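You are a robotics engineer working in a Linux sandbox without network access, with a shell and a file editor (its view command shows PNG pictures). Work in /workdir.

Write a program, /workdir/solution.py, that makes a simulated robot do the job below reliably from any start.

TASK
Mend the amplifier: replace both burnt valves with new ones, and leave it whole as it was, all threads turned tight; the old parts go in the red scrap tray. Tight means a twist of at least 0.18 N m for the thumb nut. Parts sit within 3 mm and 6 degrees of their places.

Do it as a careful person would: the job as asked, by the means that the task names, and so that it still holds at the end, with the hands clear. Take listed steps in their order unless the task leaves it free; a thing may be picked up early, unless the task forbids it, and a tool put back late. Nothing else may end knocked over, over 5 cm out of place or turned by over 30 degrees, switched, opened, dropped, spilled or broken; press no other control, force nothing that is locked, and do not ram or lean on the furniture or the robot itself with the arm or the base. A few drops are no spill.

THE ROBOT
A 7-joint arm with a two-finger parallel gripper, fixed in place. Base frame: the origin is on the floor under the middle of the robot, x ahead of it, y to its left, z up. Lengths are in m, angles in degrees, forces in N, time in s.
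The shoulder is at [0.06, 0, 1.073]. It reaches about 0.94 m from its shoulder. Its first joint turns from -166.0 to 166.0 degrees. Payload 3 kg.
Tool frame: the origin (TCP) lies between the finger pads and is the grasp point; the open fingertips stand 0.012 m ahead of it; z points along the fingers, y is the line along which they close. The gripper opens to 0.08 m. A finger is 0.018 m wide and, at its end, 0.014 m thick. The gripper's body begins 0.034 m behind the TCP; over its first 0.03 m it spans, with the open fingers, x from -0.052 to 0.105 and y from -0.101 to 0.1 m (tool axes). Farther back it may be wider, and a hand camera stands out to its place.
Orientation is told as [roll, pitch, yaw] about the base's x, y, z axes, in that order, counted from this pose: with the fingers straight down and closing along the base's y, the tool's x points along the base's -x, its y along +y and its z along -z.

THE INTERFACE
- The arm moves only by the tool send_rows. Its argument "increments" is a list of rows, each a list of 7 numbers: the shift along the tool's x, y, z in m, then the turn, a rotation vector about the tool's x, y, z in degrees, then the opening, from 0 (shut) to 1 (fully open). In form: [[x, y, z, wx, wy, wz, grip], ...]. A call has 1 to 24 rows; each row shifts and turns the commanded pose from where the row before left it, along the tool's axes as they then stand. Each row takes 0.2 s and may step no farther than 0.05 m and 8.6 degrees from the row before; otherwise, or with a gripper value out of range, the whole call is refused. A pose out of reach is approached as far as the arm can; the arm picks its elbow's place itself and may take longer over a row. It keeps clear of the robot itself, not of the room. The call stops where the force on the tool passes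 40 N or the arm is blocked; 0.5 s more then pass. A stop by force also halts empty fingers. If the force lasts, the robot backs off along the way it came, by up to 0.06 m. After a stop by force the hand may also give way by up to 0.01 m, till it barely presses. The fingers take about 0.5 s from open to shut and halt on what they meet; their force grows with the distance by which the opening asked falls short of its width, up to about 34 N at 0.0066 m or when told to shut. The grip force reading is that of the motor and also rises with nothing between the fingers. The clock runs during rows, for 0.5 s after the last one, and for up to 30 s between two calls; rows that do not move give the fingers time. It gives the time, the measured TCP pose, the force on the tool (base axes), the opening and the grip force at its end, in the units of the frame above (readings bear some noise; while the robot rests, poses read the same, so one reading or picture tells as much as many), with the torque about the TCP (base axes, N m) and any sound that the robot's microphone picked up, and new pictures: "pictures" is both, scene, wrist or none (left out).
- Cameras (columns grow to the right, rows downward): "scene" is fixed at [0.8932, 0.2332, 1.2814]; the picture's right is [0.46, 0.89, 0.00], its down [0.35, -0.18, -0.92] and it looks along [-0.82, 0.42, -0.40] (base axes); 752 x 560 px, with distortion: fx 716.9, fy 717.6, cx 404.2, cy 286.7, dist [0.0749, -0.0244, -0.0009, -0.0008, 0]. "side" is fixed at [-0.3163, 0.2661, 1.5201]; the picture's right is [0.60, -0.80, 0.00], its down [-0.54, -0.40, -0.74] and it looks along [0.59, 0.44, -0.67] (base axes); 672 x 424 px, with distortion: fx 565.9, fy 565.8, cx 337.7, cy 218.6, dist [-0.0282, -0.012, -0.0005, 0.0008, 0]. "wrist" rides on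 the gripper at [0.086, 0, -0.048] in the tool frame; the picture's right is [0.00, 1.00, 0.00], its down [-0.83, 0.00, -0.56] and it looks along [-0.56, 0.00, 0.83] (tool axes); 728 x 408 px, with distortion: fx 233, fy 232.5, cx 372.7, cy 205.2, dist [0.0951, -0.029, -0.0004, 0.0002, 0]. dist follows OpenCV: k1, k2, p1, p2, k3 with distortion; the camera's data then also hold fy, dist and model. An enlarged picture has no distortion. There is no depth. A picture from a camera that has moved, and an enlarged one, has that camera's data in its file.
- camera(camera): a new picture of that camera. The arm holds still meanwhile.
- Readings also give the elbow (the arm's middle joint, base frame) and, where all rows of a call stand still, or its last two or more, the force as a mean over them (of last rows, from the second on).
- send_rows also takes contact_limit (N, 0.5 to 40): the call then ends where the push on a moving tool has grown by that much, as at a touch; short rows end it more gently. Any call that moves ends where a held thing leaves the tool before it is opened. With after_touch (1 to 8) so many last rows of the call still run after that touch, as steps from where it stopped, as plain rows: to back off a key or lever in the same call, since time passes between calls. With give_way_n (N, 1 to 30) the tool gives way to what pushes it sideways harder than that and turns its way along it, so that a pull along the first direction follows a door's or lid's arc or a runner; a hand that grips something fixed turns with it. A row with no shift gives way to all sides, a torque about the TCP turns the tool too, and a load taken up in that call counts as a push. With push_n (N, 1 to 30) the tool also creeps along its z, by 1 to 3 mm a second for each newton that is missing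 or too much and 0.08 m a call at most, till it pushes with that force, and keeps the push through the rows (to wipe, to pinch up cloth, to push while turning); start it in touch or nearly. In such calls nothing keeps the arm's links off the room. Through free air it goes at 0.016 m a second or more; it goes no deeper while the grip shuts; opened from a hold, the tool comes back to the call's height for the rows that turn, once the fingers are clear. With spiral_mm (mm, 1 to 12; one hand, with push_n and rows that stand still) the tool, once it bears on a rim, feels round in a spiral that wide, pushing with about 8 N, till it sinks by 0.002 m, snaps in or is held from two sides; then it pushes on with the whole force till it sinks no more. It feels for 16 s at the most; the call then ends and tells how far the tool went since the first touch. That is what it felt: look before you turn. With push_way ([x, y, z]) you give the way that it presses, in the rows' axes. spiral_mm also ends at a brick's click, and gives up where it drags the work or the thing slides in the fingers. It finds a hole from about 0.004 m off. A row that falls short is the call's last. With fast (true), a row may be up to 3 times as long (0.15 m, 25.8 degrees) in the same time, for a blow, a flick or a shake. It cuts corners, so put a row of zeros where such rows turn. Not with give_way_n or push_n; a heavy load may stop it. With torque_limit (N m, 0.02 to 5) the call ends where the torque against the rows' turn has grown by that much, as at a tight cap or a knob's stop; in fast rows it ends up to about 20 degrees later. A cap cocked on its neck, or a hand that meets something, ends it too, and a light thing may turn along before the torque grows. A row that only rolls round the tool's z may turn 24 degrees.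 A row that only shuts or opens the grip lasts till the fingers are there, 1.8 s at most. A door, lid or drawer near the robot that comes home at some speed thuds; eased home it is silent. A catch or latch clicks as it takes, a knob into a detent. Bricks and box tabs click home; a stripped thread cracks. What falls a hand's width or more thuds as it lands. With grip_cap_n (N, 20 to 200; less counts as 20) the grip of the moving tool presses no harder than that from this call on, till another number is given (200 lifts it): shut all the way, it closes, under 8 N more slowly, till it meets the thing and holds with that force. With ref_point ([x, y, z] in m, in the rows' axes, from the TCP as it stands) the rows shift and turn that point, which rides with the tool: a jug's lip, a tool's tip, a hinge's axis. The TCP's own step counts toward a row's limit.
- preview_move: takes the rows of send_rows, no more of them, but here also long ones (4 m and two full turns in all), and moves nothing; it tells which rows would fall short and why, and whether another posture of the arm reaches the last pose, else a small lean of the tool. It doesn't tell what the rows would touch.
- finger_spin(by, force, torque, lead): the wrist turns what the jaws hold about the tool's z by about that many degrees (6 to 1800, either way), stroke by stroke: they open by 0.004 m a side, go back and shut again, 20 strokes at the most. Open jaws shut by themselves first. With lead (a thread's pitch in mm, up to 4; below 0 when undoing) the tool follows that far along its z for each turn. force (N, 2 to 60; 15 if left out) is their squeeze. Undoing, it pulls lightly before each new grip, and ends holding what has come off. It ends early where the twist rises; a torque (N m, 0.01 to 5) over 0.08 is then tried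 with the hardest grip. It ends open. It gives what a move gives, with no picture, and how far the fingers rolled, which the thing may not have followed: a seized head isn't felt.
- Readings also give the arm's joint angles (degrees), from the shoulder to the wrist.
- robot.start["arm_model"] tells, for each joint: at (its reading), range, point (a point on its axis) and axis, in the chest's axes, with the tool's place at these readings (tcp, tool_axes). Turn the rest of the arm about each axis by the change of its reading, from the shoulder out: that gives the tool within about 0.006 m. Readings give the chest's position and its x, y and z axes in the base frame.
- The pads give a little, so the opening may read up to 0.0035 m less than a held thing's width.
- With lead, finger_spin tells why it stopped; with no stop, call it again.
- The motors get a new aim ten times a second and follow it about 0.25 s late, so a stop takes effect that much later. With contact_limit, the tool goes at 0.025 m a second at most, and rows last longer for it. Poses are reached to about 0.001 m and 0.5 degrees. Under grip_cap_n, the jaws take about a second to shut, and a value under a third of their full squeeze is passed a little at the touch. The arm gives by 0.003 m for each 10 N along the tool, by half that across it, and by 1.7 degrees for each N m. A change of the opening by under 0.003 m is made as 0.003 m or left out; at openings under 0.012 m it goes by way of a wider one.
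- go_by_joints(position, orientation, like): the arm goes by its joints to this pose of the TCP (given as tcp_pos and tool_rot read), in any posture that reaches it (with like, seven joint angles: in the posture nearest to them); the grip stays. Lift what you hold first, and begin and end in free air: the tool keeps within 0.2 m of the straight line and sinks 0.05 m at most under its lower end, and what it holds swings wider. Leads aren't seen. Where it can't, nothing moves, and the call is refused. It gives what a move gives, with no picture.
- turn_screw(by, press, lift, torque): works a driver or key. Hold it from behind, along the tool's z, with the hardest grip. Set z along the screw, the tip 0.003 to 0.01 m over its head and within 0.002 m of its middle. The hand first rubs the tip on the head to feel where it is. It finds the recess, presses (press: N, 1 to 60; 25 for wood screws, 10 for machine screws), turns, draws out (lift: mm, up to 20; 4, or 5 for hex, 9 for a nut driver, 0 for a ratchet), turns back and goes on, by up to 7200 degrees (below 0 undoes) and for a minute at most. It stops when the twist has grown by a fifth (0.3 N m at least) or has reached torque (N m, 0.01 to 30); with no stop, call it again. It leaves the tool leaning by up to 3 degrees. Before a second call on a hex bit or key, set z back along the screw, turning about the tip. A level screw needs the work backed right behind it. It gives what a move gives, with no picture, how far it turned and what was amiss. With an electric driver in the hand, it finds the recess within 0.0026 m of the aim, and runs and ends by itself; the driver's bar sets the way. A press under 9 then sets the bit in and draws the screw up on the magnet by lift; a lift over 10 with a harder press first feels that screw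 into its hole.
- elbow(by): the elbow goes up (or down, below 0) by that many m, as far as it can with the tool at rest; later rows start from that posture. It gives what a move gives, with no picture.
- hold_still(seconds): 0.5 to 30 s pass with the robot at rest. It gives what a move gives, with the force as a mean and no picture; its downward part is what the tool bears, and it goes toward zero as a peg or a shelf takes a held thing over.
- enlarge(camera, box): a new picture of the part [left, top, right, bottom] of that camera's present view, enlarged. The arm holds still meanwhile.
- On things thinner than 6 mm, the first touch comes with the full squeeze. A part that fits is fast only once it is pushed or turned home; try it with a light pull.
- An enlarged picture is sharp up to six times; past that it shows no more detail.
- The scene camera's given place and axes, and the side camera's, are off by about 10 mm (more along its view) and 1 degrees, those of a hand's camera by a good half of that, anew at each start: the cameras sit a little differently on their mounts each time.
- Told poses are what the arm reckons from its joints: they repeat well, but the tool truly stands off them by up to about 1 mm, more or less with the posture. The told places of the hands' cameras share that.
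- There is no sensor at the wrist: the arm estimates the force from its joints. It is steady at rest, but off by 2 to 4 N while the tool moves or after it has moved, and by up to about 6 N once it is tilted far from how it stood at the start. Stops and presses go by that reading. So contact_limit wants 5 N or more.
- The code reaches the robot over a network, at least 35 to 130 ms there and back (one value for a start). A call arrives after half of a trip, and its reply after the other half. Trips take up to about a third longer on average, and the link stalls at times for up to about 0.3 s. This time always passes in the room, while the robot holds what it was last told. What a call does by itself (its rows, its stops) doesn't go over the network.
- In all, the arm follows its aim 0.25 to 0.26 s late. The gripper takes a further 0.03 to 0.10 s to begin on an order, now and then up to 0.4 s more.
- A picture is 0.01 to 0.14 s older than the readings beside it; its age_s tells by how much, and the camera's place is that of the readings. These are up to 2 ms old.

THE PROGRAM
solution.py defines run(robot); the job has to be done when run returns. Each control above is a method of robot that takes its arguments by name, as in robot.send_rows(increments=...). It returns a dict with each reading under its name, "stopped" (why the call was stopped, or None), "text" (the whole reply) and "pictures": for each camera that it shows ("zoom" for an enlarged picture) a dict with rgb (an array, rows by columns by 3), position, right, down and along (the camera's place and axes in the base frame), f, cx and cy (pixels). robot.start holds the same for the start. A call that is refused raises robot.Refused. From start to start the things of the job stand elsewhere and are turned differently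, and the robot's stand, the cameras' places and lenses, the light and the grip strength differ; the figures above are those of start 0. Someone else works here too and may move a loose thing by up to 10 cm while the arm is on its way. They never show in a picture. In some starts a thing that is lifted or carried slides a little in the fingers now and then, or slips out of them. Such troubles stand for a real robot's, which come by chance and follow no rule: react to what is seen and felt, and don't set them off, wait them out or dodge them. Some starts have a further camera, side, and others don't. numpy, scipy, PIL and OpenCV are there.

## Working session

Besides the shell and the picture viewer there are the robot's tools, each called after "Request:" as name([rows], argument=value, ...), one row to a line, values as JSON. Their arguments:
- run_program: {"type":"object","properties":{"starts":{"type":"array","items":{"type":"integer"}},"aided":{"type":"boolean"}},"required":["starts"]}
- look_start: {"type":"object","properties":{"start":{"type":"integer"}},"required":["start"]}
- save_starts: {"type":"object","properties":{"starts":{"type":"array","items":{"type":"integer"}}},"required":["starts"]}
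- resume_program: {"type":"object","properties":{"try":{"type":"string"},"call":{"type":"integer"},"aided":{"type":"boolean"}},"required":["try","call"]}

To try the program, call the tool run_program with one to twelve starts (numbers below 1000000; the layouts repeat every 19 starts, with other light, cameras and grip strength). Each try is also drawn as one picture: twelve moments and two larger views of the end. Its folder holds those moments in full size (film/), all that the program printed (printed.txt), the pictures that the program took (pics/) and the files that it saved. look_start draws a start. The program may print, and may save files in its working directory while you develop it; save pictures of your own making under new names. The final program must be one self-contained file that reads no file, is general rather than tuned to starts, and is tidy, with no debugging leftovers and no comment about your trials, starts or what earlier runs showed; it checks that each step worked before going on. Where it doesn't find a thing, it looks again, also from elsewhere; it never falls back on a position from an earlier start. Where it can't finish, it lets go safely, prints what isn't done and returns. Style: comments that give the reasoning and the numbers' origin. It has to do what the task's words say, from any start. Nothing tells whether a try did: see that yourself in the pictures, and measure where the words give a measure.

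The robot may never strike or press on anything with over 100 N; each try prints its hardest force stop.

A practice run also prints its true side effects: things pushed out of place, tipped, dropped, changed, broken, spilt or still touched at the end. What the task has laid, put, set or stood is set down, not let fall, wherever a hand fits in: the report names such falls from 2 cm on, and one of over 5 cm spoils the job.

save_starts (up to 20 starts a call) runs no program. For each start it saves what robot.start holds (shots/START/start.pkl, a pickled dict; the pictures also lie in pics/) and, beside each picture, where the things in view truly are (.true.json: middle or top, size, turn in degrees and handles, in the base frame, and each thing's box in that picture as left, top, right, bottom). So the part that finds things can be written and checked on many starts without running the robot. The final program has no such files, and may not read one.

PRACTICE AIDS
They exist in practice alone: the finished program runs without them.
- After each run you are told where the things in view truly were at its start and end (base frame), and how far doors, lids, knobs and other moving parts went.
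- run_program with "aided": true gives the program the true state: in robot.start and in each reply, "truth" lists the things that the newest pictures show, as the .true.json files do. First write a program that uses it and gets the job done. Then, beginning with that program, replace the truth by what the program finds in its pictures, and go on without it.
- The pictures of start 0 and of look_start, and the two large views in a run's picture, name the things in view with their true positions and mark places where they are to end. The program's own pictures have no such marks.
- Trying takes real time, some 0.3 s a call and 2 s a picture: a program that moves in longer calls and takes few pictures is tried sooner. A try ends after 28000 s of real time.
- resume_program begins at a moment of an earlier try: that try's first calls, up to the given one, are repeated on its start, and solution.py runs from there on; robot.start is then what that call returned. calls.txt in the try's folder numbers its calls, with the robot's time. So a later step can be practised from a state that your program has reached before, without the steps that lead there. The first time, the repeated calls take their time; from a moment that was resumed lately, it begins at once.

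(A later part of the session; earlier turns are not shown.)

Request:
run_program(starts=[0,1,2,3,4,6,7,9], aided=true)

```text
start 0: the program ran to its end; ended at 537 s after 227 calls; force stops 0; side effects: none; picture: runs/031_start0/film.png
truly, at the start (base frame, m): retainer bar middle [0.06, 0.685, 0.874], turned 0.0 degrees; power valve middle [0.316, 0.687, 0.755], turned 76.0 degrees; power valve middle [0.37, 0.802, 0.755], turned 82.0 degrees; thumb nut middle [0.06, 0.685, 0.885], turned 0.0 degrees; burnt valve middle [0.022, 0.685, 0.829], turned 0.0 degrees; burnt valve middle [0.098, 0.685, 0.829], turned 0.0 degrees; red scrap tray top [0.327, 0.574, 0.744], turned 173.0 degrees; switch washer middle [0.504, 0.536, 0.756], turned 0.0 degrees
truly, at the end (base frame, m): retainer bar middle [0.06, 0.685, 0.874], turned 0.0 degrees; power valve middle [0.316, 0.687, 0.755], turned 76.0 degrees; power valve middle [0.37, 0.802, 0.755], turned 82.0 degrees; thumb nut middle [0.016, 0.57, 0.752], turned 152.0 degrees; burnt valve middle [0.022, 0.685, 0.829], turned 0.0 degrees; burnt valve middle [0.098, 0.685, 0.829], turned 0.0 degrees; red scrap tray top [0.327, 0.574, 0.744], turned 173.0 degrees; amplifier chassis middle [0.06, 0.72, 0.815], turned 0.0 degrees; scrap tray middle [0.327, 0.574, 0.756], turned -7.0 degrees; valve holder middle [0.335, 0.737, 0.752], turned 0.0 degrees; leaflet middle [0.169, 0.917, 0.882], turned 1.0 degrees; duster middle [-0.296, 0.812, 0.757], its own corners [[-0.355, 0.746, 0.741], [-0.289, 0.726, 0.75], [-0.277, 0.925, 0.741], [-0.369, 0.855, 0.742]], 26% lying open
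nut: it slipped out of the fingers
amp: the arm bumped into something there
Giving up: no place to look from is within reach.
Not done: old 0 is not in the tray; old 1 is not in the tray; the nut is not back on tight

start 1: the program ran to its end; ended at 787 s after 328 calls; force stops 0; side effects: none; picture: runs/031_start1/film.png
truly, at the start (base frame, m): retainer bar middle [0.562, 0.477, 0.874], turned -45.0 degrees; power valve middle [0.88, 0.284, 0.755], turned 129.0 degrees; power valve middle [0.796, 0.255, 0.755], turned 36.0 degrees; thumb nut middle [0.562, 0.477, 0.885], turned -45.0 degrees; burnt valve middle [0.535, 0.504, 0.829], turned -45.0 degrees; burnt valve middle [0.589, 0.45, 0.829], turned -45.0 degrees; red scrap tray top [0.693, 0.179, 0.744], turned 140.0 degrees; amplifier chassis middle [0.587, 0.502, 0.815], turned -45.0 degrees
truly, at the end (base frame, m): retainer bar middle [0.562, 0.477, 0.874], turned -45.0 degrees; power valve middle [0.88, 0.284, 0.755], turned 129.0 degrees; power valve middle [0.796, 0.255, 0.755], turned 36.0 degrees; thumb nut middle [0.602, 0.364, 0.75], turned -179.0 degrees; burnt valve middle [0.535, 0.504, 0.829], turned -45.0 degrees; burnt valve middle [0.589, 0.45, 0.829], turned -45.0 degrees; red scrap tray top [0.693, 0.179, 0.744], turned 140.0 degrees; amplifier chassis middle [0.586, 0.502, 0.815], turned -45.0 degrees; scrap tray middle [0.693, 0.179, 0.756], turned -40.0 degrees; valve holder middle [0.79, 0.346, 0.752], turned -59.0 degrees; leaflet middle [0.789, 0.569, 0.882], turned -46.0 degrees; switch washer middle [0.771, 0.058, 0.756], turned -45.0 degrees; small pickup ring middle [0.839, 0.062, 0.757], turned 45.0 degrees; large pickup ring middle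 [0.887, 0.11, 0.757], turned 45.0 degrees; parts board middle [0.896, 0.118, 0.749], turned -45.0 degrees; switch nut middle [0.808, 0.021, 0.758], turned -45.0 degrees
nut: it has not come off
nut: it slipped out of the fingers
nut: it slipped out of the fingers
bar: it slipped out of the fingers
bar: it slipped out of the fingers
nut: it slipped out of the fingers
nut: it slipped out of the fingers
Giving up: the hand has no room for the next step.
Not done: old 0 is not in the tray; old 1 is not in the tray; the nut is not back on tight

start 2: the program ran to its end; ended at 815 s after 370 calls; force stops 0; side effects: none; picture: runs/031_start2/film.png
truly, at the start (base frame, m): retainer bar middle [0.785, 0.09, 0.874], turned -90.0 degrees; power valve middle [0.881, -0.281, 0.755], turned 75.0 degrees; power valve middle [0.786, -0.24, 0.755], turned -9.0 degrees; thumb nut middle [0.785, 0.09, 0.885], turned -90.0 degrees; burnt valve middle [0.785, 0.128, 0.829], turned -90.0 degrees; burnt valve middle [0.785, 0.052, 0.829], turned -90.0 degrees; red scrap tray top [0.683, -0.224, 0.744], turned 94.0 degrees
truly, at the end (base frame, m): retainer bar middle [0.784, 0.091, 0.874], turned -90.0 degrees; power valve middle [0.881, -0.281, 0.755], turned 75.0 degrees; power valve middle [0.786, -0.24, 0.755], turned -9.0 degrees; thumb nut middle [0.681, 0.123, 0.747], turned -20.0 degrees; burnt valve middle [0.785, 0.128, 0.829], turned -90.0 degrees; burnt valve middle [0.785, 0.052, 0.829], turned -90.0 degrees; red scrap tray top [0.683, -0.224, 0.744], turned 94.0 degrees; amplifier chassis middle [0.82, 0.09, 0.815], turned -90.0 degrees; leaflet middle [1.01, -0.024, 0.882], turned -90.0 degrees; valve holder middle [0.84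, -0.198, 0.752], turned -89.0 degrees; scrap tray middle [0.683, -0.224, 0.756], turned -86.0 degrees
nut: it slipped out of the fingers
nut: it slipped out of the fingers
bar: it slipped out of the fingers
nut: it slipped out of the fingers
bar: it slipped out of the fingers
Giving up: bar was not found.
Not done: old 0 is not in the tray; old 1 is not in the tray; new 0 is not plugged in; new 1 is not plugged in; the bar is not on; the nut is not back on tight

start 3: the program ran to its end; ended at 547 s after 223 calls; force stops 0; side effects: none; picture: runs/031_start3/film.png
truly, at the start (base frame, m): retainer bar middle [0.456, 0.442, 0.874], turned -45.0 degrees; power valve middle [0.66, 0.26, 0.756], turned 34.0 degrees; power valve middle [0.758, 0.252, 0.755], turned 114.0 degrees; thumb nut middle [0.456, 0.442, 0.885], turned -45.0 degrees; burnt valve middle [0.429, 0.469, 0.829], turned -45.0 degrees; burnt valve middle [0.483, 0.415, 0.829], turned -45.0 degrees; red scrap tray top [0.571, 0.171, 0.744], turned 119.0 degrees; amplifier chassis middle [0.481, 0.467, 0.815], turned -45.0 degrees
truly, at the end (base frame, m): retainer bar middle [0.399, 0.38, 0.744], turned 127.0 degrees; power valve middle [0.66, 0.26, 0.756], turned 34.0 degrees; power valve middle [0.758, 0.252, 0.755], turned 114.0 degrees; thumb nut middle [0.341, 0.392, 0.747], turned 111.0 degrees; burnt valve middle [0.586, 0.134, 0.76], turned -62.0 degrees; burnt valve middle [0.554, 0.211, 0.76], turned -14.0 degrees; red scrap tray top [0.571, 0.171, 0.744], turned 119.0 degrees; scrap tray middle [0.571, 0.171, 0.756], turned -61.0 degrees; switch washer middle [0.665, 0.023, 0.756], turned -45.0 degrees; valve holder middle [0.682, 0.302, 0.752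], turned -41.0 degrees; small pickup ring middle [0.733, 0.026, 0.757], turned 45.0 degrees; switch nut middle [0.701, -0.014, 0.758], turned -45.0 degrees; large pickup ring middle [0.781, 0.074, 0.757], turned 45.0 degrees; parts board middle [0.79, 0.083, 0.749], turned -45.0 degrees; bridge pickup middle [0.831, 0.124, 0.761], turned 45.0 degrees; switch tip middle [0.733, -0.045, 0.756], turned -45.0 degrees
bar: it slipped out of the fingers
nut: it slipped out of the fingers
nut: it slipped out of the fingers
bar: it slipped out of the fingers
Giving up: the hand has no room for the next step.
Not done: new 0 is not plugged in; new 1 is not plugged in; the bar is not on; the nut is not back on tight

start 4: the program ran to its end; ended at 405 s after 141 calls; force stops 1, the hardest at 46 N; side effects: amp valve0 on the floor; amp chassis was pushed out of place; picture: runs/031_start4/film.png
truly, at the start (base frame, m): retainer bar middle [0.527, 0.513, 0.874], turned -45.0 degrees; power valve middle [0.433, 0.475, 0.755], turned 170.0 degrees; power valve middle [0.83, 0.349, 0.755], turned -147.0 degrees; thumb nut middle [0.527, 0.513, 0.885], turned -45.0 degrees; burnt valve middle [0.5, 0.54, 0.829], turned -45.0 degrees; burnt valve middle [0.554, 0.486, 0.829], turned -45.0 degrees; red scrap tray top [0.628, 0.25, 0.744], turned 141.0 degrees
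truly, at the end (base frame, m): retainer bar middle [0.474, 0.463, 0.874], turned -43.0 degrees; power valve middle [0.482, -0.365, 0.016], turned 18.0 degrees; power valve middle [0.83, 0.349, 0.755], turned -147.0 degrees; thumb nut middle [0.473, 0.463, 0.891], turned -74.0 degrees; burnt valve middle [0.445, 0.489, 0.829], turned -43.0 degrees; burnt valve middle [0.501, 0.437, 0.829], turned -43.0 degrees; red scrap tray top [0.628, 0.25, 0.744], turned 141.0 degrees; amplifier chassis middle [0.497, 0.488, 0.815], turned -43.0 degrees; leaflet middle [0.731, 0.624, 0.882], turned -45.0 degrees; scrap tray middle [0.628, 0.25, 0.756], turned -39.0 degrees; valve holder middle [0.758, 0.355, 0.752], turned -45.0 degrees; duster middle [0.364, 0.854, 0.757], its own corners [[0.276, 0.849, 0.741], [0.309, 0.788, 0.75], [0.458, 0.921, 0.741], [0.343, 0.937, 0.742]], 26% lying open
bar: the arm bumped into something there
nut: it slipped out of the fingers
Giving up: the amplifier was not found again.
Not done: old 0 is not in the tray; old 1 is not in the tray; new 0 is not plugged in; new 1 is not plugged in; the nut is not back on tight

start 6: the program ran to its end; ended at 630 s after 243 calls; force stops 0; side effects: none; picture: runs/031_start6/film.png
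truly, at the start (base frame, m): retainer bar middle [0.244, 0.583, 0.874], turned -45.0 degrees; power valve middle [0.444, 0.376, 0.755], turned -141.0 degrees; power valve middle [0.6, 0.408, 0.755], turned 115.0 degrees; thumb nut middle [0.244, 0.583, 0.885], turned -45.0 degrees; burnt valve middle [0.217, 0.61, 0.829], turned -45.0 degrees; burnt valve middle [0.271, 0.556, 0.829], turned -45.0 degrees; red scrap tray top [0.372, 0.292, 0.744], turned 137.0 degrees
truly, at the end (base frame, m): retainer bar middle [0.244, 0.584, 0.874], turned -45.0 degrees; power valve middle [0.444, 0.376, 0.755], turned -141.0 degrees; power valve middle [0.6, 0.408, 0.755], turned 115.0 degrees; thumb nut middle [0.22, 0.529, 0.747], turned -120.0 degrees; burnt valve middle [0.217, 0.61, 0.829], turned -45.0 degrees; burnt valve middle [0.271, 0.556, 0.829], turned -45.0 degrees; red scrap tray top [0.372, 0.292, 0.744], turned 137.0 degrees; amplifier chassis middle [0.269, 0.608, 0.815], turned -45.0 degrees; scrap tray middle [0.372, 0.292, 0.756], turned -43.0 degrees; valve holder middle [0.475, 0.426, 0.752], turned -45.0 degrees; leaflet middle [0.474, 0.671, 0.882], turned -45.0 degrees; duster middle [0.081, 0.925, 0.757], its own corners [[-0.007, 0.92, 0.741], [0.026, 0.859, 0.75], [0.175, 0.992, 0.741], [0.06, 1.007, 0.742]], 26% lying open
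nut: it slipped out of the fingers
nut: it slipped out of the fingers
nut: it slipped out of the fingers
nut: it slipped out of the fingers
Giving up: the hand has no room for the next step.
Not done: old 0 is not in the tray; old 1 is not in the tray; the nut is not back on tight

start 7: the program ran to its end; ended at 547 s after 241 calls; force stops 4, the hardest at 51 N; side effects: amp chassis was pushed out of place; picture: runs/031_start7/film.png
truly, at the start (base frame, m): retainer bar middle [0.315, 0.513, 0.874], turned -45.0 degrees; power valve middle [0.588, 0.299, 0.755], turned -63.0 degrees; power valve middle [0.555, 0.354, 0.793], turned -71.0 degrees; thumb nut middle [0.315, 0.513, 0.885], turned -45.0 degrees; burnt valve middle [0.288, 0.54, 0.829], turned -45.0 degrees; burnt valve middle [0.342, 0.486, 0.829], turned -45.0 degrees; red scrap tray top [0.44, 0.238, 0.744], turned 141.0 degrees; scrap tray middle [0.44, 0.238, 0.756], turned -39.0 degrees; switch washer middle [0.523, 0.093, 0.756], turned -45.0 degrees; small pickup ring middle [0.592, 0.097, 0.757], turned 45.0 degrees; switch nut middle [0.56, 0.057, 0.758], turned -45.0 degrees; valve holder middle [0.544, 0.386, 0.752], turned -71.0 degrees; large pickup ring middle [0.64, 0.145, 0.757], turned 45.0 degrees; parts board middle [0.648, 0.153, 0.749], turned -45.0 degrees; switch tip middle [0.591, 0.025, 0.756], turned -45.0 degrees; bridge pickup middle [0.689, 0.194, 0.761], turned 45.0 degrees
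truly, at the end (base frame, m): retainer bar middle [0.212, 0.4, 0.876], turned -52.0 degrees; power valve middle [0.588, 0.299, 0.755], turned -63.0 degrees; power valve middle [0.555, 0.354, 0.793], turned -71.0 degrees; thumb nut middle [0.212, 0.4, 0.891], turned -70.0 degrees; burnt valve middle [0.178, 0.417, 0.829], turned -27.0 degrees; burnt valve middle [0.246, 0.383, 0.829], turned -27.0 degrees; red scrap tray top [0.44, 0.238, 0.744], turned 141.0 degrees; leaflet middle [0.583, 0.566, 0.882], turned -46.0 degrees; amplifier chassis middle [0.228, 0.431, 0.815], turned -27.0 degrees; valve holder middle [0.544, 0.386, 0.752], turned -71.0 degrees; scrap tray middle [0.44, 0.238, 0.756], turned -39.0 degrees
bar: the arm bumped into something there
nut: it slipped out of the fingers
nut: it slipped out of the fingers
amp: the arm bumped into something there
Giving up: nut was not found.
Not done: old 0 is not in the tray; old 1 is not in the tray; new 0 is not plugged in; new 1 is not plugged in; the nut is not back on tight

start 9: the program ran to its end; ended at 497 s after 198 calls; force stops 0; side effects: amp nut on the floor; picture: runs/031_start9/film.png
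truly, at the start (base frame, m): retainer bar middle [0.103, 0.654, 0.874], turned -45.0 degrees; power valve middle [0.427, 0.496, 0.755], turned -153.0 degrees; power valve middle [0.321, 0.445, 0.755], turned -118.0 degrees; thumb nut middle [0.103, 0.654, 0.885], turned -45.0 degrees; burnt valve middle [0.076, 0.681, 0.829], turned -45.0 degrees; burnt valve middle [0.129, 0.627, 0.829], turned -45.0 degrees; red scrap tray top [0.227, 0.369, 0.744], turned 140.0 degrees; bridge pickup middle [0.477, 0.336, 0.761], turned 45.0 degrees; large pickup ring middle [0.428, 0.286, 0.757], turned 45.0 degrees; small pickup ring middle [0.38, 0.238, 0.757], turned 45.0 degrees; parts board middle [0.436, 0.295, 0.749], turned -45.0 degrees; neck pickup middle [0.523, 0.381, 0.761], turned 45.0 degrees; switch nut middle [0.348, 0.198, 0.758], turned -45.0 degrees; switch washer middle [0.311, 0.235, 0.756], turned -45.0 degrees; switch tip middle [0.379, 0.167, 0.756], turned -45.0 degrees; valve holder middle [0.355, 0.502, 0.752], turned -47.0 degrees
truly, at the end (base frame, m): retainer bar middle [0.103, 0.654, 0.874], turned -45.0 degrees; power valve middle [0.427, 0.496, 0.755], turned -153.0 degrees; power valve middle [0.321, 0.445, 0.755], turned -118.0 degrees; thumb nut middle [0.006, 0.938, 0.012], turned -25.0 degrees; burnt valve middle [0.076, 0.681, 0.829], turned -45.0 degrees; burnt valve middle [0.129, 0.627, 0.829], turned -45.0 degrees; red scrap tray top [0.227, 0.369, 0.744], turned 140.0 degrees; leaflet middle [0.309, 0.76, 0.882], turned -46.0 degrees; amplifier chassis middle [0.127, 0.679, 0.815], turned -45.0 degrees; valve holder middle [0.355, 0.502, 0.752], turned -47.0 degrees; scrap tray middle [0.227, 0.369, 0.756], turned -40.0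 degrees
nut: it slipped out of the fingers
Giving up: nut was not found.
Not done: old 0 is not in the tray; old 1 is not in the tray; the nut is not back on tight
```

```bash
cd /workdir/dev; ./dr 031
```

```text
== 031_start0
@179 DROPPED nut [-10.45,-26.61,193.59]
@184 examine nut 0.10 [-2.22,0.82,139.21] -0.0
@184 TRUTH retainer bar [-0,0,134] tilt 0 yaw 0
@184 TRUTH thumb nut [-21,-64,7] tilt 180 yaw -12
@190 examine nut 0.84 [-21.43,-63.85,6.96] 179.94
@190   tilt 180
@190 TRUTH retainer bar [-0,0,134] tilt 0 yaw 0
@190 TRUTH thumb nut [-21,-64,7] tilt 180 yaw -12
@190 PLAN nut 50.74
@196 MISHAP amp: the arm bumped into something there
@216 GIVEUP no place to look from is within reach 
== 031_start1
@58 MISHAP nut: it has not come off
@150 DROPPED nut [-9.81,-26.12,192.91]
@155 examine nut 0.14 [-0.65,2.10,133.48] 0.0
@155 TRUTH retainer bar [1,-0,135] tilt 0 yaw 0
@155 TRUTH thumb nut [-13,-37,62] tilt 0 yaw 172
@167 examine nut 0.96 [-14.63,-37.38,61.94] 44.87
@167   tilt 0
@167 TRUTH retainer bar [1,-0,135] tilt 0 yaw 0
@167 TRUTH thumb nut [-13,-37,62] tilt 0 yaw 172
@167 PLAN nut 6.10
@210 DROPPED nut [-25.96,-100.33,107.41]
@217 examine nut 0.98 [-15.51,-94.07,7.94] 44.87
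@217   tilt 0
@217 TRUTH retainer bar [1,-0,135] tilt 0 yaw 0
@217 TRUTH thumb nut [-14,-94,8] tilt 0 yaw -157
@217 PLAN bar 1.74
@223 DROPPED bar [-0.56,0.01,170.01]
@229 examine bar 0.98 [-0.13,0.10,137.44] 0.05
@229   tilt 0
@229 TRUTH retainer bar [1,-0,135] tilt 0 yaw 0
@229 TRUTH thumb nut [-14,-94,8] tilt 0 yaw -157
@229 PLAN bar 1.74
@251 DROPPED bar [-92.46,-151.88,188.91]
@258 examine bar 0.98 [-97.78,-163.21,7.77] 168.18
@258   tilt 0
@258 TRUTH retainer bar [-97,-162,5] tilt 0 yaw 168
@258 TRUTH thumb nut [-14,-94,8] tilt 0 yaw -157
@258 PLAN bar 3.04
@287 DROPPED nut [-2.17,-21.19,193.51]
@292 examine nut 0.15 [0.12,2.03,134.73] 0.0
@292 TRUTH retainer bar [1,-0,135] tilt 0 yaw 0
@292 TRUTH thumb nut [-1,-33,62] tilt 0 yaw -99
@298 examine nut 0.94 [-2.90,-33.82,61.94] 44.87
@298   tilt 0
@298 TRUTH retainer bar [1,-0,135] tilt 0 yaw 0
@298 TRUTH thumb nut [-1,-33,62] tilt 0 yaw -99
@298 PLAN nut 6.30
@319 DROPPED nut [-30.22,-77.77,185.11]
@327 examine nut 0.90 [108.36,-51.90,10.94] -22.94
@327   tilt 42
@327 TRUTH retainer bar [1,-0,135] tilt 0 yaw 0
@327 TRUTH thumb nut [109,-52,11] tilt 35 yaw -134
@327 GIVEUP the hand has no room for the next step 
== 031_start2
@179 DROPPED nut [-10.55,-26.28,193.91]
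@184 examine nut 0.18 [-2.11,-0.55,142.73] -0.0
@184 TRUTH retainer bar [1,0,134] tilt 0 yaw 0
@184 TRUTH thumb nut [-15,-37,61] tilt 0 yaw 7
@194 examine nut 0.40 [145.29,-234.71,10.93] -163.94
@194 TRUTH retainer bar [1,0,134] tilt 0 yaw 0
@194 TRUTH thumb nut [-15,-37,61] tilt 0 yaw 7
@198 examine nut 0.51 [137.40,-245.94,12.98] -9.45
@198 TRUTH retainer bar [1,0,134] tilt 0 yaw 0
@198 TRUTH thumb nut [-15,-37,61] tilt 0 yaw 7
@202 examine nut 0.44 [20.00,-260.22,13.01] 177.84
@202 TRUTH retainer bar [1,0,134] tilt 0 yaw 0
@202 TRUTH thumb nut [-15,-37,61] tilt 0 yaw 7
@208 examine nut 0.96 [-15.46,-36.79,61.96] 89.93
@208   tilt 0
@208 TRUTH retainer bar [1,0,134] tilt 0 yaw 0
@208 TRUTH thumb nut [-15,-37,61] tilt 0 yaw 7
@208 PLAN nut 6.32
@229 DROPPED nut [-43.86,-113.23,107.81]
@236 examine nut 0.98 [-45.25,-114.07,7.86] 89.93
@236   tilt 0
@236 TRUTH retainer bar [1,0,134] tilt 0 yaw 0
@236 TRUTH thumb nut [-44,-114,7] tilt 0 yaw -38
@236 PLAN nut 0.28
@280 DROPPED bar [0.96,-174.99,59.01]
@287 examine bar 0.98 [2.23,-175.87,7.87] 31.53
@287   tilt 0
@287 TRUTH retainer bar [3,-176,4] tilt 0 yaw 32
@287 TRUTH thumb nut [-44,-115,7] tilt 0 yaw 10
@287 PLAN bar 1.00
@333 DROPPED nut [-45.26,-114.93,59.81]
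@340 examine nut 1.0 [-32.98,-104.06,7.96] 89.93
@340   tilt 0
@340 TRUTH retainer bar [1,0,134] tilt 0 yaw 0
@340 TRUTH thumb nut [-32,-104,7] tilt 0 yaw 70
@340 PLAN bar 1.71
@347 DROPPED bar [-0.17,-39.49,169.51]
@363 examine bar 0.30 [-15.90,-25.12,61.98] 10.36
@363 TRUTH retainer bar [-0,-1,134] tilt 0 yaw 0
@363 TRUTH thumb nut [-32,-104,7] tilt 0 yaw 70
@369 GIVEUP bar was not found 
== 031_start3
@96 examine bar 0.90 [17.68,-143.48,8.01] 86.33
@96   tilt 0
@96 TRUTH retainer bar [18,-144,4] tilt 180 yaw -94
@96 TRUTH thumb nut [-44,-116,7] tilt 0 yaw -93
@96 PLAN bar 1.24
@128 examine nut 0.99 [-43.75,-115.37,7.88] 45.23
@128   tilt 0
@128 TRUTH retainer bar [-0,-1,134] tilt 180 yaw -180
@128 TRUTH thumb nut [-44,-117,7] tilt 0 yaw -120
@128 PLAN nut 0.27
@135 DROPPED nut [-10.29,-26.45,194.60]
@140 examine nut 0.14 [-1.16,-3.85,143.38] 0.0
@140 TRUTH retainer bar [-0,-1,134] tilt 180 yaw -180
@140 TRUTH thumb nut [-36,-168,7] tilt 0 yaw 103
@146 examine nut 0.97 [-37.10,-167.45,7.91] 45.23
@146   tilt 0
@146 TRUTH retainer bar [-0,-1,134] tilt 180 yaw -180
@146 TRUTH thumb nut [-36,-168,7] tilt 0 yaw 103
@146 PLAN nut 0.26
@188 DROPPED bar [9.78,-94.81,144.50]
@195 examine bar 0.97 [3.46,-84.34,8.08] 171.91
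@195   tilt 0
@195 TRUTH retainer bar [4,-85,4] tilt 180 yaw 172
@195 TRUTH thumb nut [-46,-118,7] tilt 0 yaw 156
@195 PLAN old 0
@222 GIVEUP the hand has no room for the next step 
== 031_start4
@128 MISHAP bar: the arm bumped into something there
@140 GIVEUP the amplifier was not found again 
== 031_start6
@178 DROPPED nut [-8.05,-19.18,194.52]
@183 examine nut 0.14 [0.44,-3.38,154.69] 0.0
@183 TRUTH retainer bar [-0,1,134] tilt 0 yaw 0
@183 TRUTH thumb nut [-13,-35,61] tilt 0 yaw 171
@189 examine nut 0.97 [-13.72,-35.69,61.93] 45.09
@189   tilt 0
@189 TRUTH retainer bar [-0,1,134] tilt 0 yaw 0
@189 TRUTH thumb nut [-13,-35,61] tilt 0 yaw 171
@189 PLAN nut 6.02
@210 DROPPED nut [-45.58,-114.77,107.72]
@217 examine nut 0.78 [-32.12,-124.66,12.86] 144.31
@217   tilt 90
@217 TRUTH retainer bar [-0,1,134] tilt 0 yaw 0
@217 TRUTH thumb nut [-32,-124,12] tilt 90 yaw -127
@217 PLAN nut 32.87
@229 examine nut 0.86 [-32.15,-123.89,12.95] 143.64
@229   tilt 90
@229 TRUTH retainer bar [-0,1,134] tilt 0 yaw 0
@229 TRUTH thumb nut [-32,-123,12] tilt 90 yaw -127
@229 PLAN nut 32.84
@242 examine nut 0.82 [21.65,-55.56,7.01] -134.90
@242   tilt 180
@242 TRUTH retainer bar [-0,1,134] tilt 0 yaw 0
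@242 TRUTH thumb nut [22,-55,7] tilt 180 yaw -75
@242 GIVEUP the hand has no room for the next step 
== 031_start7
@123 MISHAP bar: the arm bumped into something there
@143 examine bar 0.92 [-1.61,-76.54,137.07] -1.46
@143   tilt 0
@143 TRUTH retainer bar [-1,-77,134] tilt 0 yaw -1
@143 TRUTH thumb nut [-1,-77,151] tilt 0 yaw -27
@147 examine nut 0.94 [-1.71,-77.27,151.03] 0.0
@147   tilt 0
@147 TRUTH retainer bar [-1,-77,134] tilt 0 yaw -1
@147 TRUTH thumb nut [-1,-77,151] tilt 0 yaw -27
@147 PLAN nut 0.00
@155 DROPPED nut [38.44,-154.45,159.52]
@162 examine nut 0.47 [127.94,-233.25,10.95] -174.53
@162 TRUTH retainer bar [6,-152,134] tilt 0 yaw 9
@162 TRUTH thumb nut [7,-152,151] tilt 0 yaw -26
@169 MISHAP amp: the arm bumped into something there
@184 examine nut 0.0 [14,-142,8] 26.93
@184 TRUTH retainer bar [7,-152,136] tilt 0 yaw -25
@184 TRUTH thumb nut [7,-152,151] tilt 0 yaw -43
@190 examine nut 0.31 [-28.96,-131.02,66.99] 64.99
@190 TRUTH retainer bar [7,-152,136] tilt 0 yaw -25
@190 TRUTH thumb nut [7,-152,151] tilt 0 yaw -43
@194 examine nut 0.51 [88.15,-228.77,13.00] 48.60
@194 TRUTH retainer bar [7,-152,136] tilt 0 yaw -25
@194 TRUTH thumb nut [7,-152,151] tilt 0 yaw -43
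@198 examine nut 0.50 [172.59,-229.11,13.03] 46.10
@198 TRUTH retainer bar [7,-152,136] tilt 0 yaw -25
@198 TRUTH thumb nut [7,-152,151] tilt 0 yaw -43
@206 examine nut 0.46 [30.92,-232.37,8.01] 26.93
@206 TRUTH retainer bar [7,-152,136] tilt 0 yaw -25
@206 TRUTH thumb nut [7,-152,151] tilt 0 yaw -43
@214 examine nut 0.56 [97.48,-229.02,13.01] 70.26
@214 TRUTH retainer bar [7,-152,136] tilt 0 yaw -25
@214 TRUTH thumb nut [7,-152,151] tilt 0 yaw -43
@218 examine nut 0.51 [2.73,-238.56,13.00] -26.36
@218 TRUTH retainer bar [7,-152,136] tilt 0 yaw -25
@218 TRUTH thumb nut [7,-152,151] tilt 0 yaw -43
@222 examine nut 0.49 [67.30,-228.56,13.00] 69.70
@222 TRUTH retainer bar [7,-152,136] tilt 0 yaw -25
@222 TRUTH thumb nut [7,-152,151] tilt 0 yaw -43
@230 examine nut 0.49 [-99.71,-247.13,66.99] 173.31
@230 TRUTH retainer bar [7,-152,136] tilt 0 yaw -25
@230 TRUTH thumb nut [7,-152,151] tilt 0 yaw -43
@234 examine nut 0.39 [-137.40,-216.03,66.99] -179.87
@234 TRUTH retainer bar [7,-152,136] tilt 0 yaw -25
@234 TRUTH thumb nut [7,-152,151] tilt 0 yaw -43
@238 examine nut 0.51 [118.19,-227.69,12.99] 72.16
@238 TRUTH retainer bar [7,-152,136] tilt 0 yaw -25
@238 TRUTH thumb nut [7,-152,151] tilt 0 yaw -43
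@240 GIVEUP nut was not found 
== 031_start9
@176 DROPPED nut [-10.80,-26.57,194.41]
@181 examine nut 0.12 [-1.81,-2.87,151.74] -0.0
@181 TRUTH retainer bar [0,0,134] tilt 0 yaw 0
@181 TRUTH thumb nut [-269,132,-728] tilt 90 yaw 20
@197 GIVEUP nut was not found 
```

```bash
cd /workdir/dev; echo start4; ALL=1 ./lg 031_start4 113 140 | grep -v TRUTH | cut -c1-210; echo start1;  ALL=1 ./lg 031_start1 50 70 | grep -v TRUTH| cut -c1-250
```

```text
start4
#113 send_r 4r t370 [0.527,0.5116,0.9434] [0,0,135] F [1,-1,0] Tz -0.14 o 0.0436 0 q [25,36,28,91,-19,58,-77] 
#114 send_r 13r t373 [0.5282,0.5454,0.9724] [3,15,60] F [1,0,1] Tz -0.08 o 0.0436 0 q [42,51,14,55,-10,90,-6] 
#115 enlarge wrist [134,42,573,288]
#116 send_r 4r t374 [0.5868,0.4303,0.9504] [0,0,45] F [1,0,1] Tz -0.08 o 0.0436 0 q [29,30,12,95,-7,56,-2] 
#117 enlarge wrist [246,41,727,310]
@117 amp again 0.9967 [0.0447,0.0866,0.0904] [0.0004,0.0021,-0.0011]
#118 send_r 4r t376 [0.5704,0.5543,0.9913] [0,0,45] F [0,-1,-1] Tz -0.07 o 0.0436 0 q [40,44,12,66,-9,71,6] 
#119 enlarge wrist [294,57,475,158]
#120 send_r 5r t378 [0.5487,0.509,0.9674] [0,0,75] F [0,0,0] Tz -0.03 o 0.0436 0 q [32,35,18,86,-11,61,-23] 
#121 enlarge wrist [333,164,493,254]
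@121 examine nut 0.9847 [0.1903,-0.026,151.8538] -180.0
@121   tilt 0
@121 PLAN nut 0.0004 [0.0,0.0,14.8] [0.0,0.0,-1.0] 26.0 goal [0.1903,-0.026,151.8538]
#122 send_r 2r t379 [0.5266,0.5128,0.9436] [0,0,90] F [1,-1,0] Tz 0.0 o 0.0436 0 q [31,34,20,91,-14,57,-34] 
#123 enlarge wrist [290,184,472,286]
@123 confirm nut 0.9583 [-0.4023,0.411,-0.0615] -0.0
#124 send_r 19r contact=6.0 t384 [0.5272,0.5123,0.8982] [0,0,90] F [0,0,1] Tz -0.01 o 0.0436 0 q [31,38,20,92,-15,53,-34] 
@124 lower [0.1997,0.0944,-0.433]
#125 send_r 1r grip_ca=40.0 t385 [0.5268,0.5123,0.8982] [0,0,90] F [-1,0,1] Tz -0.02 o 0.0245 38 q [31,38,20,92,-15,53,-34] 
#126 send_r 2r t386 [0.5268,0.5112,0.8995] [0,0,90] F [4,5,-19] Tz -0.06 o 0.0234 38 q [31,38,20,92,-15,53,-34] 
#127 send_r 5r t387 [0.4733,0.4575,0.9063] [0,0,90] F [12,11,-12] Tz -0.13 o 0.023 38 q [28,25,22,112,-13,45,-34] 
#128 send_r 7r t389 [0.4715,0.4568,0.905] [-2,-1,80] F [9,6,-4] Tz -0.16 o 0.023 38 q [30,24,19,114,-13,42,-23] stopped in row 3: the force on the tool passed its limit at 46 N (the readings are from after the 
@128 MISHAP bar: the arm bumped into something there
#129 send_r 11r t390 [0.4762,0.4763,0.9594] [-2,-1,79] F [2,1,-1] Tz -0.16 o 0.0 29 q [30,22,21,108,-11,50,-23] stopped in row 3: the held thing left the tool heard: thud,thud,thud
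@129 MISHAP nut: it slipped out of the fingers
#130 send_r 1r t391 [0.4761,0.4762,0.9596] [-2,-1,79] F [2,0,0] Tz -0.16 o 0.0101 0 q [30,22,21,108,-11,50,-23] 
#131 send_r 5r t392 [0.5287,0.5447,0.9716] [3,14,60] F [2,-1,0] Tz -0.2 o 0.0101 0 q [41,51,16,55,-11,90,-6] 
#132 enlarge wrist [133,42,574,289]
#133 send_r 4r t394 [0.5882,0.4292,0.9507] [0,0,45] F [1,0,0] Tz -0.02 o 0.0101 0 q [28,30,13,94,-8,56,-1] 
#134 enlarge wrist [246,40,728,310]
@134 amp again 0.195 [-3.1044,5.0244,-0.0197] [-0.0,0.0007,12.9595]
#135 send_r 3r t396 [0.5373,0.5219,0.9981] [-1,15,45] F [1,-1,0] Tz -0.26 o 0.0101 0 q [40,46,14,59,-9,91,6] 
#136 enlarge wrist [136,30,622,302]
#137 send_r 12r t399 [0.5577,0.474,0.9926] [0,0,120] F [1,0,0] Tz 0.02 o 0.0101 0 q [22,31,27,90,-15,63,-68] 
#138 enlarge wrist [135,24,627,300]
#139 send_r 21r t404 [0.4893,0.5445,0.9917] [0,0,-30] F [2,-2,0] Tz -0.04 o 0.0101 0 q [48,30,5,88,-3,62,84] 
#140 enlarge wrist [123,24,616,301]
@140 GIVEUP the amplifier was not found again Traceback (most recent call last):
@140   File "solution.py",line 2339,in run
@140     job.mend()
@140     ~~~~~~~~^^
@140   File "solution.py",line 2309,in mend
@140     self.look_again()
@140     ~~~~~~~~~~~~~~~^^
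@140   File "solution.py",line 2297,in look_again
@140     self.find_again(name,self.doubted[name])
@140     ~~~~~~~~~~~~~~~^^^^^^^^^^^^^^^^^^^^^^^^^^
@140   File "solution.py",line 1684,in find_again
@140     self.find_amp_again()
@140     ~~~~~~~~~~~~~~~~~~~^^
@140   File "solution.py",line 1556,in find_amp_again
@140     raise GiveUp("the amplifier was not found again")
@140 <run_path>.GiveUp: the amplifier was not found again
@140 
start1
#50 send_r 17r t97 [0.5615,0.4772,0.9366] [0,0,135] F [-1,-1,1] Tz -0.03 o 0.0444 0 q [38,33,7,91,-5,56,-89] 
#51 enlarge wrist [270,179,454,282]
@51 confirm nut 0.7567 [-0.0424,0.0938,-0.0236] -0.0
#52 send_r 19r contact=6.0 t101 [0.561,0.4776,0.8918] [0,0,135] F [-1,-2,0] Tz -0.08 o 0.0444 0 q [38,37,7,93,-5,51,-89] 
@52 lower [-0.3933,-0.0879,-0.1823]
#53 send_r 1r grip_ca=40.0 t103 [0.5614,0.4778,0.8923] [0,0,135] F [-1,-2,1] Tz 0.11 o 0.0251 34 q [38,37,7,92,-5,51,-89] 
#54 finger force=20 by=-1800 torque=1.0 lead=-0.8 t165 [0.5616,0.4783,0.8962] [0,0,-105] F [0,0,0] Tz 0.03 o 0.0394 0 q [10,46,42,90,-35,58,-192]  fingers rolled: -840.0 strokes: 6
@54 spin 4.2178
#55 send_r 1r t166 [0.5616,0.4783,0.8962] [0,0,-105] F [-1,-1,3] Tz 0.03 o 0.0253 34 q [10,46,42,90,-35,58,-192] 
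#56 finger force=20 by=-1800 torque=1.0 lead=-0.8 t238 [0.5611,0.4777,0.901] [1,-1,-104] F [-1,1,-1] Tz -0.06 o 0.0394 0 q [8,46,46,90,-38,60,-191]  fingers rolled: -900.0 strokes: 6
@56 spin 9.0194
#57 send_r 1r t239 [0.5611,0.4777,0.901] [1,0,-104] F [-3,-2,8] Tz -0.05 o 0.0251 34 q [8,47,46,90,-38,60,-191] 
#58 finger force=20 by=-1800 torque=1.0 lead=-0.8 t302 [0.5601,0.4783,0.9045] [0,1,155] F [0,0,0] Tz 0.07 o 0.0396 0 q [20,40,30,92,-24,55,-97] it turns too hard,or the strokes slip,at about 0.59 N m fingers rolled: -580.0 strokes
@58 spin 12.5208
@58 MISHAP nut: it has not come off
#59 send_r 1r t303 [0.5601,0.4783,0.9045] [0,1,155] F [0,0,0] Tz 0.07 o 0.0497 0 q [20,40,30,92,-24,55,-97] 
#60 send_r 4r t305 [0.5597,0.4782,0.9496] [0,1,155] F [-1,0,-1] Tz -0.11 o 0.0497 0 q [19,36,31,91,-22,60,-98] 
#61 send_r 9r t307 [0.5417,0.5459,0.9974] [0,0,90] F [0,0,0] Tz 0.01 o 0.0497 0 q [33,38,22,76,-14,68,-34] 
#62 enlarge wrist [233,32,424,139]
#63 send_r 2r t308 [0.5605,0.4782,0.9719] [0,0,90] F [-1,-1,0] Tz -0.09 o 0.0497 0 q [26,32,22,90,-13,60,-39] 
#64 enlarge wrist [283,161,445,251]
@64 examine nut 0.7398 [-0.125,-0.9389,157.2928] -135.1243
@64   tilt 180
@64 PLAN nut 38.1982 [-4.5105,0.0,8.3583] [0.9397,0.0,0.342] 26.0 goal [-45.0,-128.0,13.0]
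#65 send_r 12r t321 [0.5602,0.4727,0.9419] [-1,-70,76] F [0,0,0] Tz 0.06 o 0.0438 0 q [-25,74,73,124,2,-19,-80] 
#66 elbow by=0.183 t323 [0.5602,0.4729,0.9411] [0,-70,76] F [0,0,0] Tz 0.09 o 0.0438 0 q [-8,55,42,112,-63,-31,2]  out of reach,approached as far as the arm can: row 1
#67 enlarge wrist [214,119,504,282]
@67 confirm nut 0.6249 [0.9801,4.2594,-0.2205] 0.0
#68 send_r 21r contact=6.0 t328 [0.5605,0.4766,0.897] [0,-70,75] F [0,1,0] Tz 0.09 o 0.0438 0 q [-13,67,49,113,-55,-26,-18] 
@68 lower [0.045,-0.4134,1.1037]
#69 send_r 1r grip_ca=40.0 t329 [0.5606,0.4765,0.897] [0,-70,75] F [0,2,0] Tz 0.08 o 0.0249 34 q [-13,67,49,113,-55,-26,-18] 
#70 send_r 4r t331 [0.5605,0.4771,0.9424] [0,-70,75] F [0,1,-1] Tz 0.0 o 0.0246 34 q [-16,62,53,115,-54,-24,-15] 
```

```bash
cd /workdir/dev; echo start0; ALL=1 ./lg 031_start0 190 216 | grep -v TRUTH | cut -c1-230 | head -40; echo start6;  ALL=1 ./lg 031_start6 217 236 | grep -v TRUTH| cut -c1-220
```

```text
start0
#190 enlarge wrist [115,83,332,205]
@190 examine nut 0.8491 [-21.4393,-63.8505,6.9622] 179.9471
@190   tilt 180
@190 PLAN nut 50.7453 [-5.5,0.0,0.4737] [0.5,0.0,0.866] 26.0 goal [-45.9396,-116.4786,14.6101]
#191 send_r 22r t490 [0.0387,0.6159,0.7992] [0,-30,90] F [1,1,-2] Tz 0.24 o 0.044 0 q [95,36,-4,128,-4,-14,7] 
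#192 enlarge wrist [261,148,488,275]
@192 confirm nut 0.9884 [-0.1719,1.4622,-0.1726] -0.0
#193 send_r 19r contact=6.0 t494 [0.0386,0.6185,0.7549] [0,-30,90] F [1,0,0] Tz 0.06 o 0.044 0 q [96,43,-4,124,-3,-17,7] 
@193 lower [0.0223,1.5841,0.5795]
#194 send_r 1r grip_ca=40.0 t496 [0.0386,0.6185,0.7549] [0,-30,90] F [1,0,-2] Tz 0.07 o 0.0244 34 q [96,43,-4,124,-3,-17,7] 
#195 send_r 4r t497 [0.0388,0.6178,0.7991] [0,-30,90] F [1,0,-4] Tz 0.07 o 0.0235 34 q [96,36,-4,128,-4,-14,7] 
#196 send_r 23r t505 [0.0124,0.5655,0.8076] [-5,39,-127] F [2,1,-3] Tz 0.16 o 0.0235 33 q [113,40,0,125,70,-32,-197] stopped in row 23: the arm was blocked (arm near the robot's body)
@196 MISHAP amp: the arm bumped into something there
#197 send_r 17r t506 [0.0105,0.5721,0.8304] [-9,36,-134] F [1,0,-3] Tz 0.22 o 0.0235 34 q [112,37,0,120,88,-28,-210]  out of reach,approached as far as the arm can: row 2 (row 2: joint 7 at its end (1 is at the shoulder); short by
@197 SHORT 0 [0.0248,-0.0863,-0.3095] [112.2,36.8,0.5,119.7,87.6,-28.2,-209.9]
#198 send_r 16r t506 [0.0105,0.5721,0.8303] [-9,36,-134] F [0,0,-3] Tz 0.21 o 0.0235 34 q [112,37,0,120,88,-28,-210]  out of reach,approached as far as the arm can: row 1 (row 1: joint 7 at its end (1 is at the shoulder); short by
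@198 SHORT 1 [0.0248,-0.0863,-0.3096] [112.2,36.8,0.5,119.7,87.5,-28.2,-209.9]
#199 send_r 11r t507 [0.0105,0.5721,0.8304] [-9,36,-134] F [0,0,-3] Tz 0.21 o 0.0235 34 q [112,37,0,120,88,-28,-210]  out of reach,approached as far as the arm can: row 1 (row 1: joint 7 at its end (1 is at the shoulder); short by
@199 200 go_by_joints REFUSED it found no way there; nothing moved
#200 send_r 5r t508 [0.0105,0.5721,0.8304] [-9,36,-134] F [0,0,-3] Tz 0.22 o 0.0235 34 q [112,37,0,120,88,-28,-210]  out of reach,approached as far as the arm can: row 1 (row 1: joint 7 at its end (1 is at the shoulder); short by 
#201 send_r 16r t509 [0.0105,0.5721,0.8304] [-9,36,-134] F [0,0,-3] Tz 0.22 o 0.0235 34 q [112,37,0,120,88,-28,-210]  out of reach,approached as far as the arm can: row 1 (row 1: joint 7 at its end (1 is at the shoulder); short by
@201 SHORT 2 [0.0248,-0.0863,-0.3095] [112.2,36.8,0.5,119.7,87.5,-28.2,-209.9]
#202 send_r 18r t510 [0.009,0.5739,0.8402] [-12,35,-137] F [0,-1,-3] Tz 0.25 o 0.0235 34 q [112,35,1,120,89,-28,-209]  out of reach,approached as far as the arm can: row 1 (row 1: joint 7 at its end (1 is at the shoulder); short b
@202 SHORT 0 [0.0096,-0.1023,-0.2997] [111.6,35.3,1.0,119.8,88.8,-27.8,-209.0]
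#203 elbow by=0.031 t511 [0.009,0.5739,0.8402] [-12,35,-137] F [0,-1,-3] Tz 0.24 o 0.0235 34 q [112,35,1,120,89,-28,-209]  out of reach,approached as far as the arm can: row 1
#204 send_r 18r t511 [0.0096,0.5744,0.842] [-12,35,-138] F [1,0,-3] Tz 0.2 o 0.0235 34 q [114,35,-2,120,89,-26,-208]  out of reach,approached as far as the arm can: row 1 (row 1: joint 7 at its end (1 is at the shoulder); short by
@204 SHORT 1 [0.0102,-0.1018,-0.2979] [113.8,34.9,-1.5,120.1,89.1,-26.2,-207.7]
#205 send_r 11r t512 [0.0096,0.5736,0.8462] [-12,35,-138] F [0,0,-3] Tz 0.24 o 0.0235 34 q [114,34,-1,120,90,-26,-209]  out of reach,approached as far as the arm can: row 1 (row 1: joint 7 at its end (1 is at the shoulder); short 
@205 206 go_by_joints REFUSED it found no way there; nothing moved
#206 send_r 5r t513 [0.0101,0.5734,0.846] [-12,35,-138] F [0,0,-3] Tz 0.19 o 0.0235 34 q [114,34,-1,120,90,-26,-209]  out of reach,approached as far as the arm can: row 1 (row 1: joint 7 at its end (1 is at the shoulder); short by
#207 elbow by=0.039 t514 [0.01,0.5733,0.8458] [-12,35,-138] F [0,1,-3] Tz 0.2 o 0.0235 34 q [114,34,-1,120,90,-26,-209]  out of reach,approached as far as the arm can: row 1
#208 send_r 17r t515 [0.0099,0.5734,0.8475] [-13,34,-139] F [1,0,-2] Tz 0.24 o 0.0235 34 q [113,34,-1,120,90,-26,-209]  out of reach,approached as far as the arm can: row 1 (row 1: joint 7 at its end (1 is at the shoulder); short 
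@208 SHORT 2 [0.0105,-0.1028,-0.2924] [113.3,34.0,-1.1,120.3,90.3,-25.9,-208.7]
#209 elbow by=0.037 t516 [0.01,0.5734,0.8476] [-13,34,-139] F [1,0,-2] Tz 0.22 o 0.0235 34 q [113,34,-1,120,90,-26,-209]  out of reach,approached as far as the arm can: row 1
#210 send_r 19r t517 [0.011,0.5749,0.8533] [-15,33,-142] F [1,0,-3] Tz 0.25 o 0.0235 34 q [98,34,15,120,88,-33,-210]  out of reach,approached as far as the arm can: row 1 (row 1: joint 6,7 at its end (1 is at the shoulder); short 
@210 SHORT 0 [-0.0062,-0.1149,-0.2866] [97.7,34.2,15.3,119.5,87.8,-32.6,-209.6]
#211 elbow by=0.042 t518 [0.0111,0.575,0.8536] [-15,33,-142] F [1,1,-3] Tz 0.19 o 0.0235 34 q [98,34,15,119,88,-33,-210]  out of reach,approached as far as the arm can: row 1
#212 send_r 19r t518 [0.0116,0.5763,0.8599] [-17,32,-146] F [0,-2,-3] Tz 0.3 o 0.0235 34 q [97,34,16,119,89,-32,-208]  out of reach,approached as far as the arm can: row 1 (row 1: joint 6,7 at its end (1 is at the shoulder); short
@212 SHORT 1 [-0.0056,-0.1135,-0.28] [97.3,33.5,15.6,119.1,89.3,-32.5,-208.5]
#213 send_r 10r t519 [0.0118,0.5758,0.8698] [-18,32,-146] F [1,0,-2] Tz 0.27 o 0.0235 34 q [97,32,16,120,90,-32,-210]  out of reach,approached as far as the arm can: row 1 (row 1: joint 6,7 at its end (1 is at the shoulder); short
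start6
#217 enlarge wrist [331,158,499,253]
@217 examine nut 0.7814 [-32.1214,-124.6669,12.8614] 144.3156
@217   tilt 90
@217 PLAN nut 32.8776 [-10.8329,0.0,11.9101] [0.9848,0.0,-0.1736] 26.0 goal [-60.0,-116.3383,10.9281]
#218 send_r 5r t573 [0.1322,0.5141,0.8085] [0,-10,98] F [0,-1,0] Tz 0.29 o 0.0441 0 q [57,24,20,138,-24,11,0] 
#219 enlarge wrist [284,167,474,273]
@219 confirm nut 0.8533 [-0.1977,0.0419,-0.0846] -0.2798
#220 send_r 20r contact=6.0 t578 [0.1339,0.5145,0.7641] [0,-10,98] F [0,1,-1] Tz 0.23 o 0.0441 0 q [63,31,13,135,-28,6,4] 
@220 lower [0.9676,0.1503,0.8169]
#221 send_r 1r grip_ca=40.0 t579 [0.1339,0.5144,0.764] [0,-10,98] F [0,1,-1] Tz 0.25 o 0.0232 36 q [63,31,13,135,-28,6,4] 
#222 send_r 4r t581 [0.1341,0.5143,0.8086] [0,-10,98] F [0,1,0] Tz 0.17 o 0.0 25 q [57,24,20,138,-24,11,0] stopped in row 4: the held thing left the tool
@222 MISHAP nut: it slipped out of the fingers
#223 send_r 1r t582 [0.1341,0.5144,0.8086] [0,-10,98] F [1,1,0] Tz 0.16 o 0.0099 0 q [57,24,20,138,-24,11,0] 
#224 send_r 7r t584 [0.1123,0.5455,0.9965] [-2,15,75] F [2,0,0] Tz -0.03 o 0.0099 0 q [56,15,30,111,-7,72,14] 
#225 enlarge wrist [109,16,612,298]
@225 spot nut 0.75 [-31.4253,-125.9788,8.0]
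#226 send_r 4r t586 [0.1294,0.5734,0.841] [0,0,60] F [0,0,0] Tz 0.2 o 0.0099 0 q [60,28,23,121,-18,35,35] 
#227 enlarge wrist [236,73,420,176]
#228 send_r 3r t588 [0.1534,0.5133,0.8226] [0,0,75] F [0,0,0] Tz 0.17 o 0.0099 0 q [53,24,25,132,-21,28,19] 
#229 enlarge wrist [329,159,497,253]
@229 examine nut 0.8626 [-32.1568,-123.8913,12.9592] 143.6422
@229   tilt 90
@229 PLAN nut 32.8481 [-10.8329,0.0,11.9101] [0.9848,0.0,-0.1736] 26.0 goal [-60.0,-116.3383,10.9281]
#230 send_r 5r t596 [0.1347,0.5153,0.8079] [0,-10,98] F [0,-1,0] Tz 0.14 o 0.0441 0 q [51,26,25,137,-31,12,5] 
#231 enlarge wrist [287,168,478,274]
@231 confirm nut 0.82 [0.4484,-0.3246,-0.0816] -0.3906
#232 send_r 19r contact=6.0 t601 [0.1339,0.5147,0.7647] [0,-10,98] F [0,0,0] Tz 0.3 o 0.0441 0 q [59,32,16,135,-37,7,10] 
@232 lower [-0.1968,0.1452,1.3161]
#233 send_r 1r grip_ca=40.0 t602 [0.1339,0.5148,0.7646] [0,-10,98] F [1,1,0] Tz 0.33 o 0.0232 35 q [59,32,16,135,-37,7,10] 
#234 send_r 4r t604 [0.1334,0.5148,0.8097] [0,-10,98] F [1,1,-1] Tz 0.23 o 0.0232 35 q [51,25,25,137,-31,12,5] 
#235 send_r 24r t607 [0.1274,0.524,0.8698] [-19,-1,146] F [0,0,1] Tz 0.25 o 0.0 25 q [50,16,28,138,-55,15,-18] stopped in row 12: the held thing left the tool
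@235 MISHAP nut: it slipped out of the fingers
#236 send_r 1r t608 [0.1273,0.5239,0.8696] [-19,-1,146] F [1,0,0] Tz 0.22 o 0.0099 0 q [50,16,28,138,-55,15,-18] 
```

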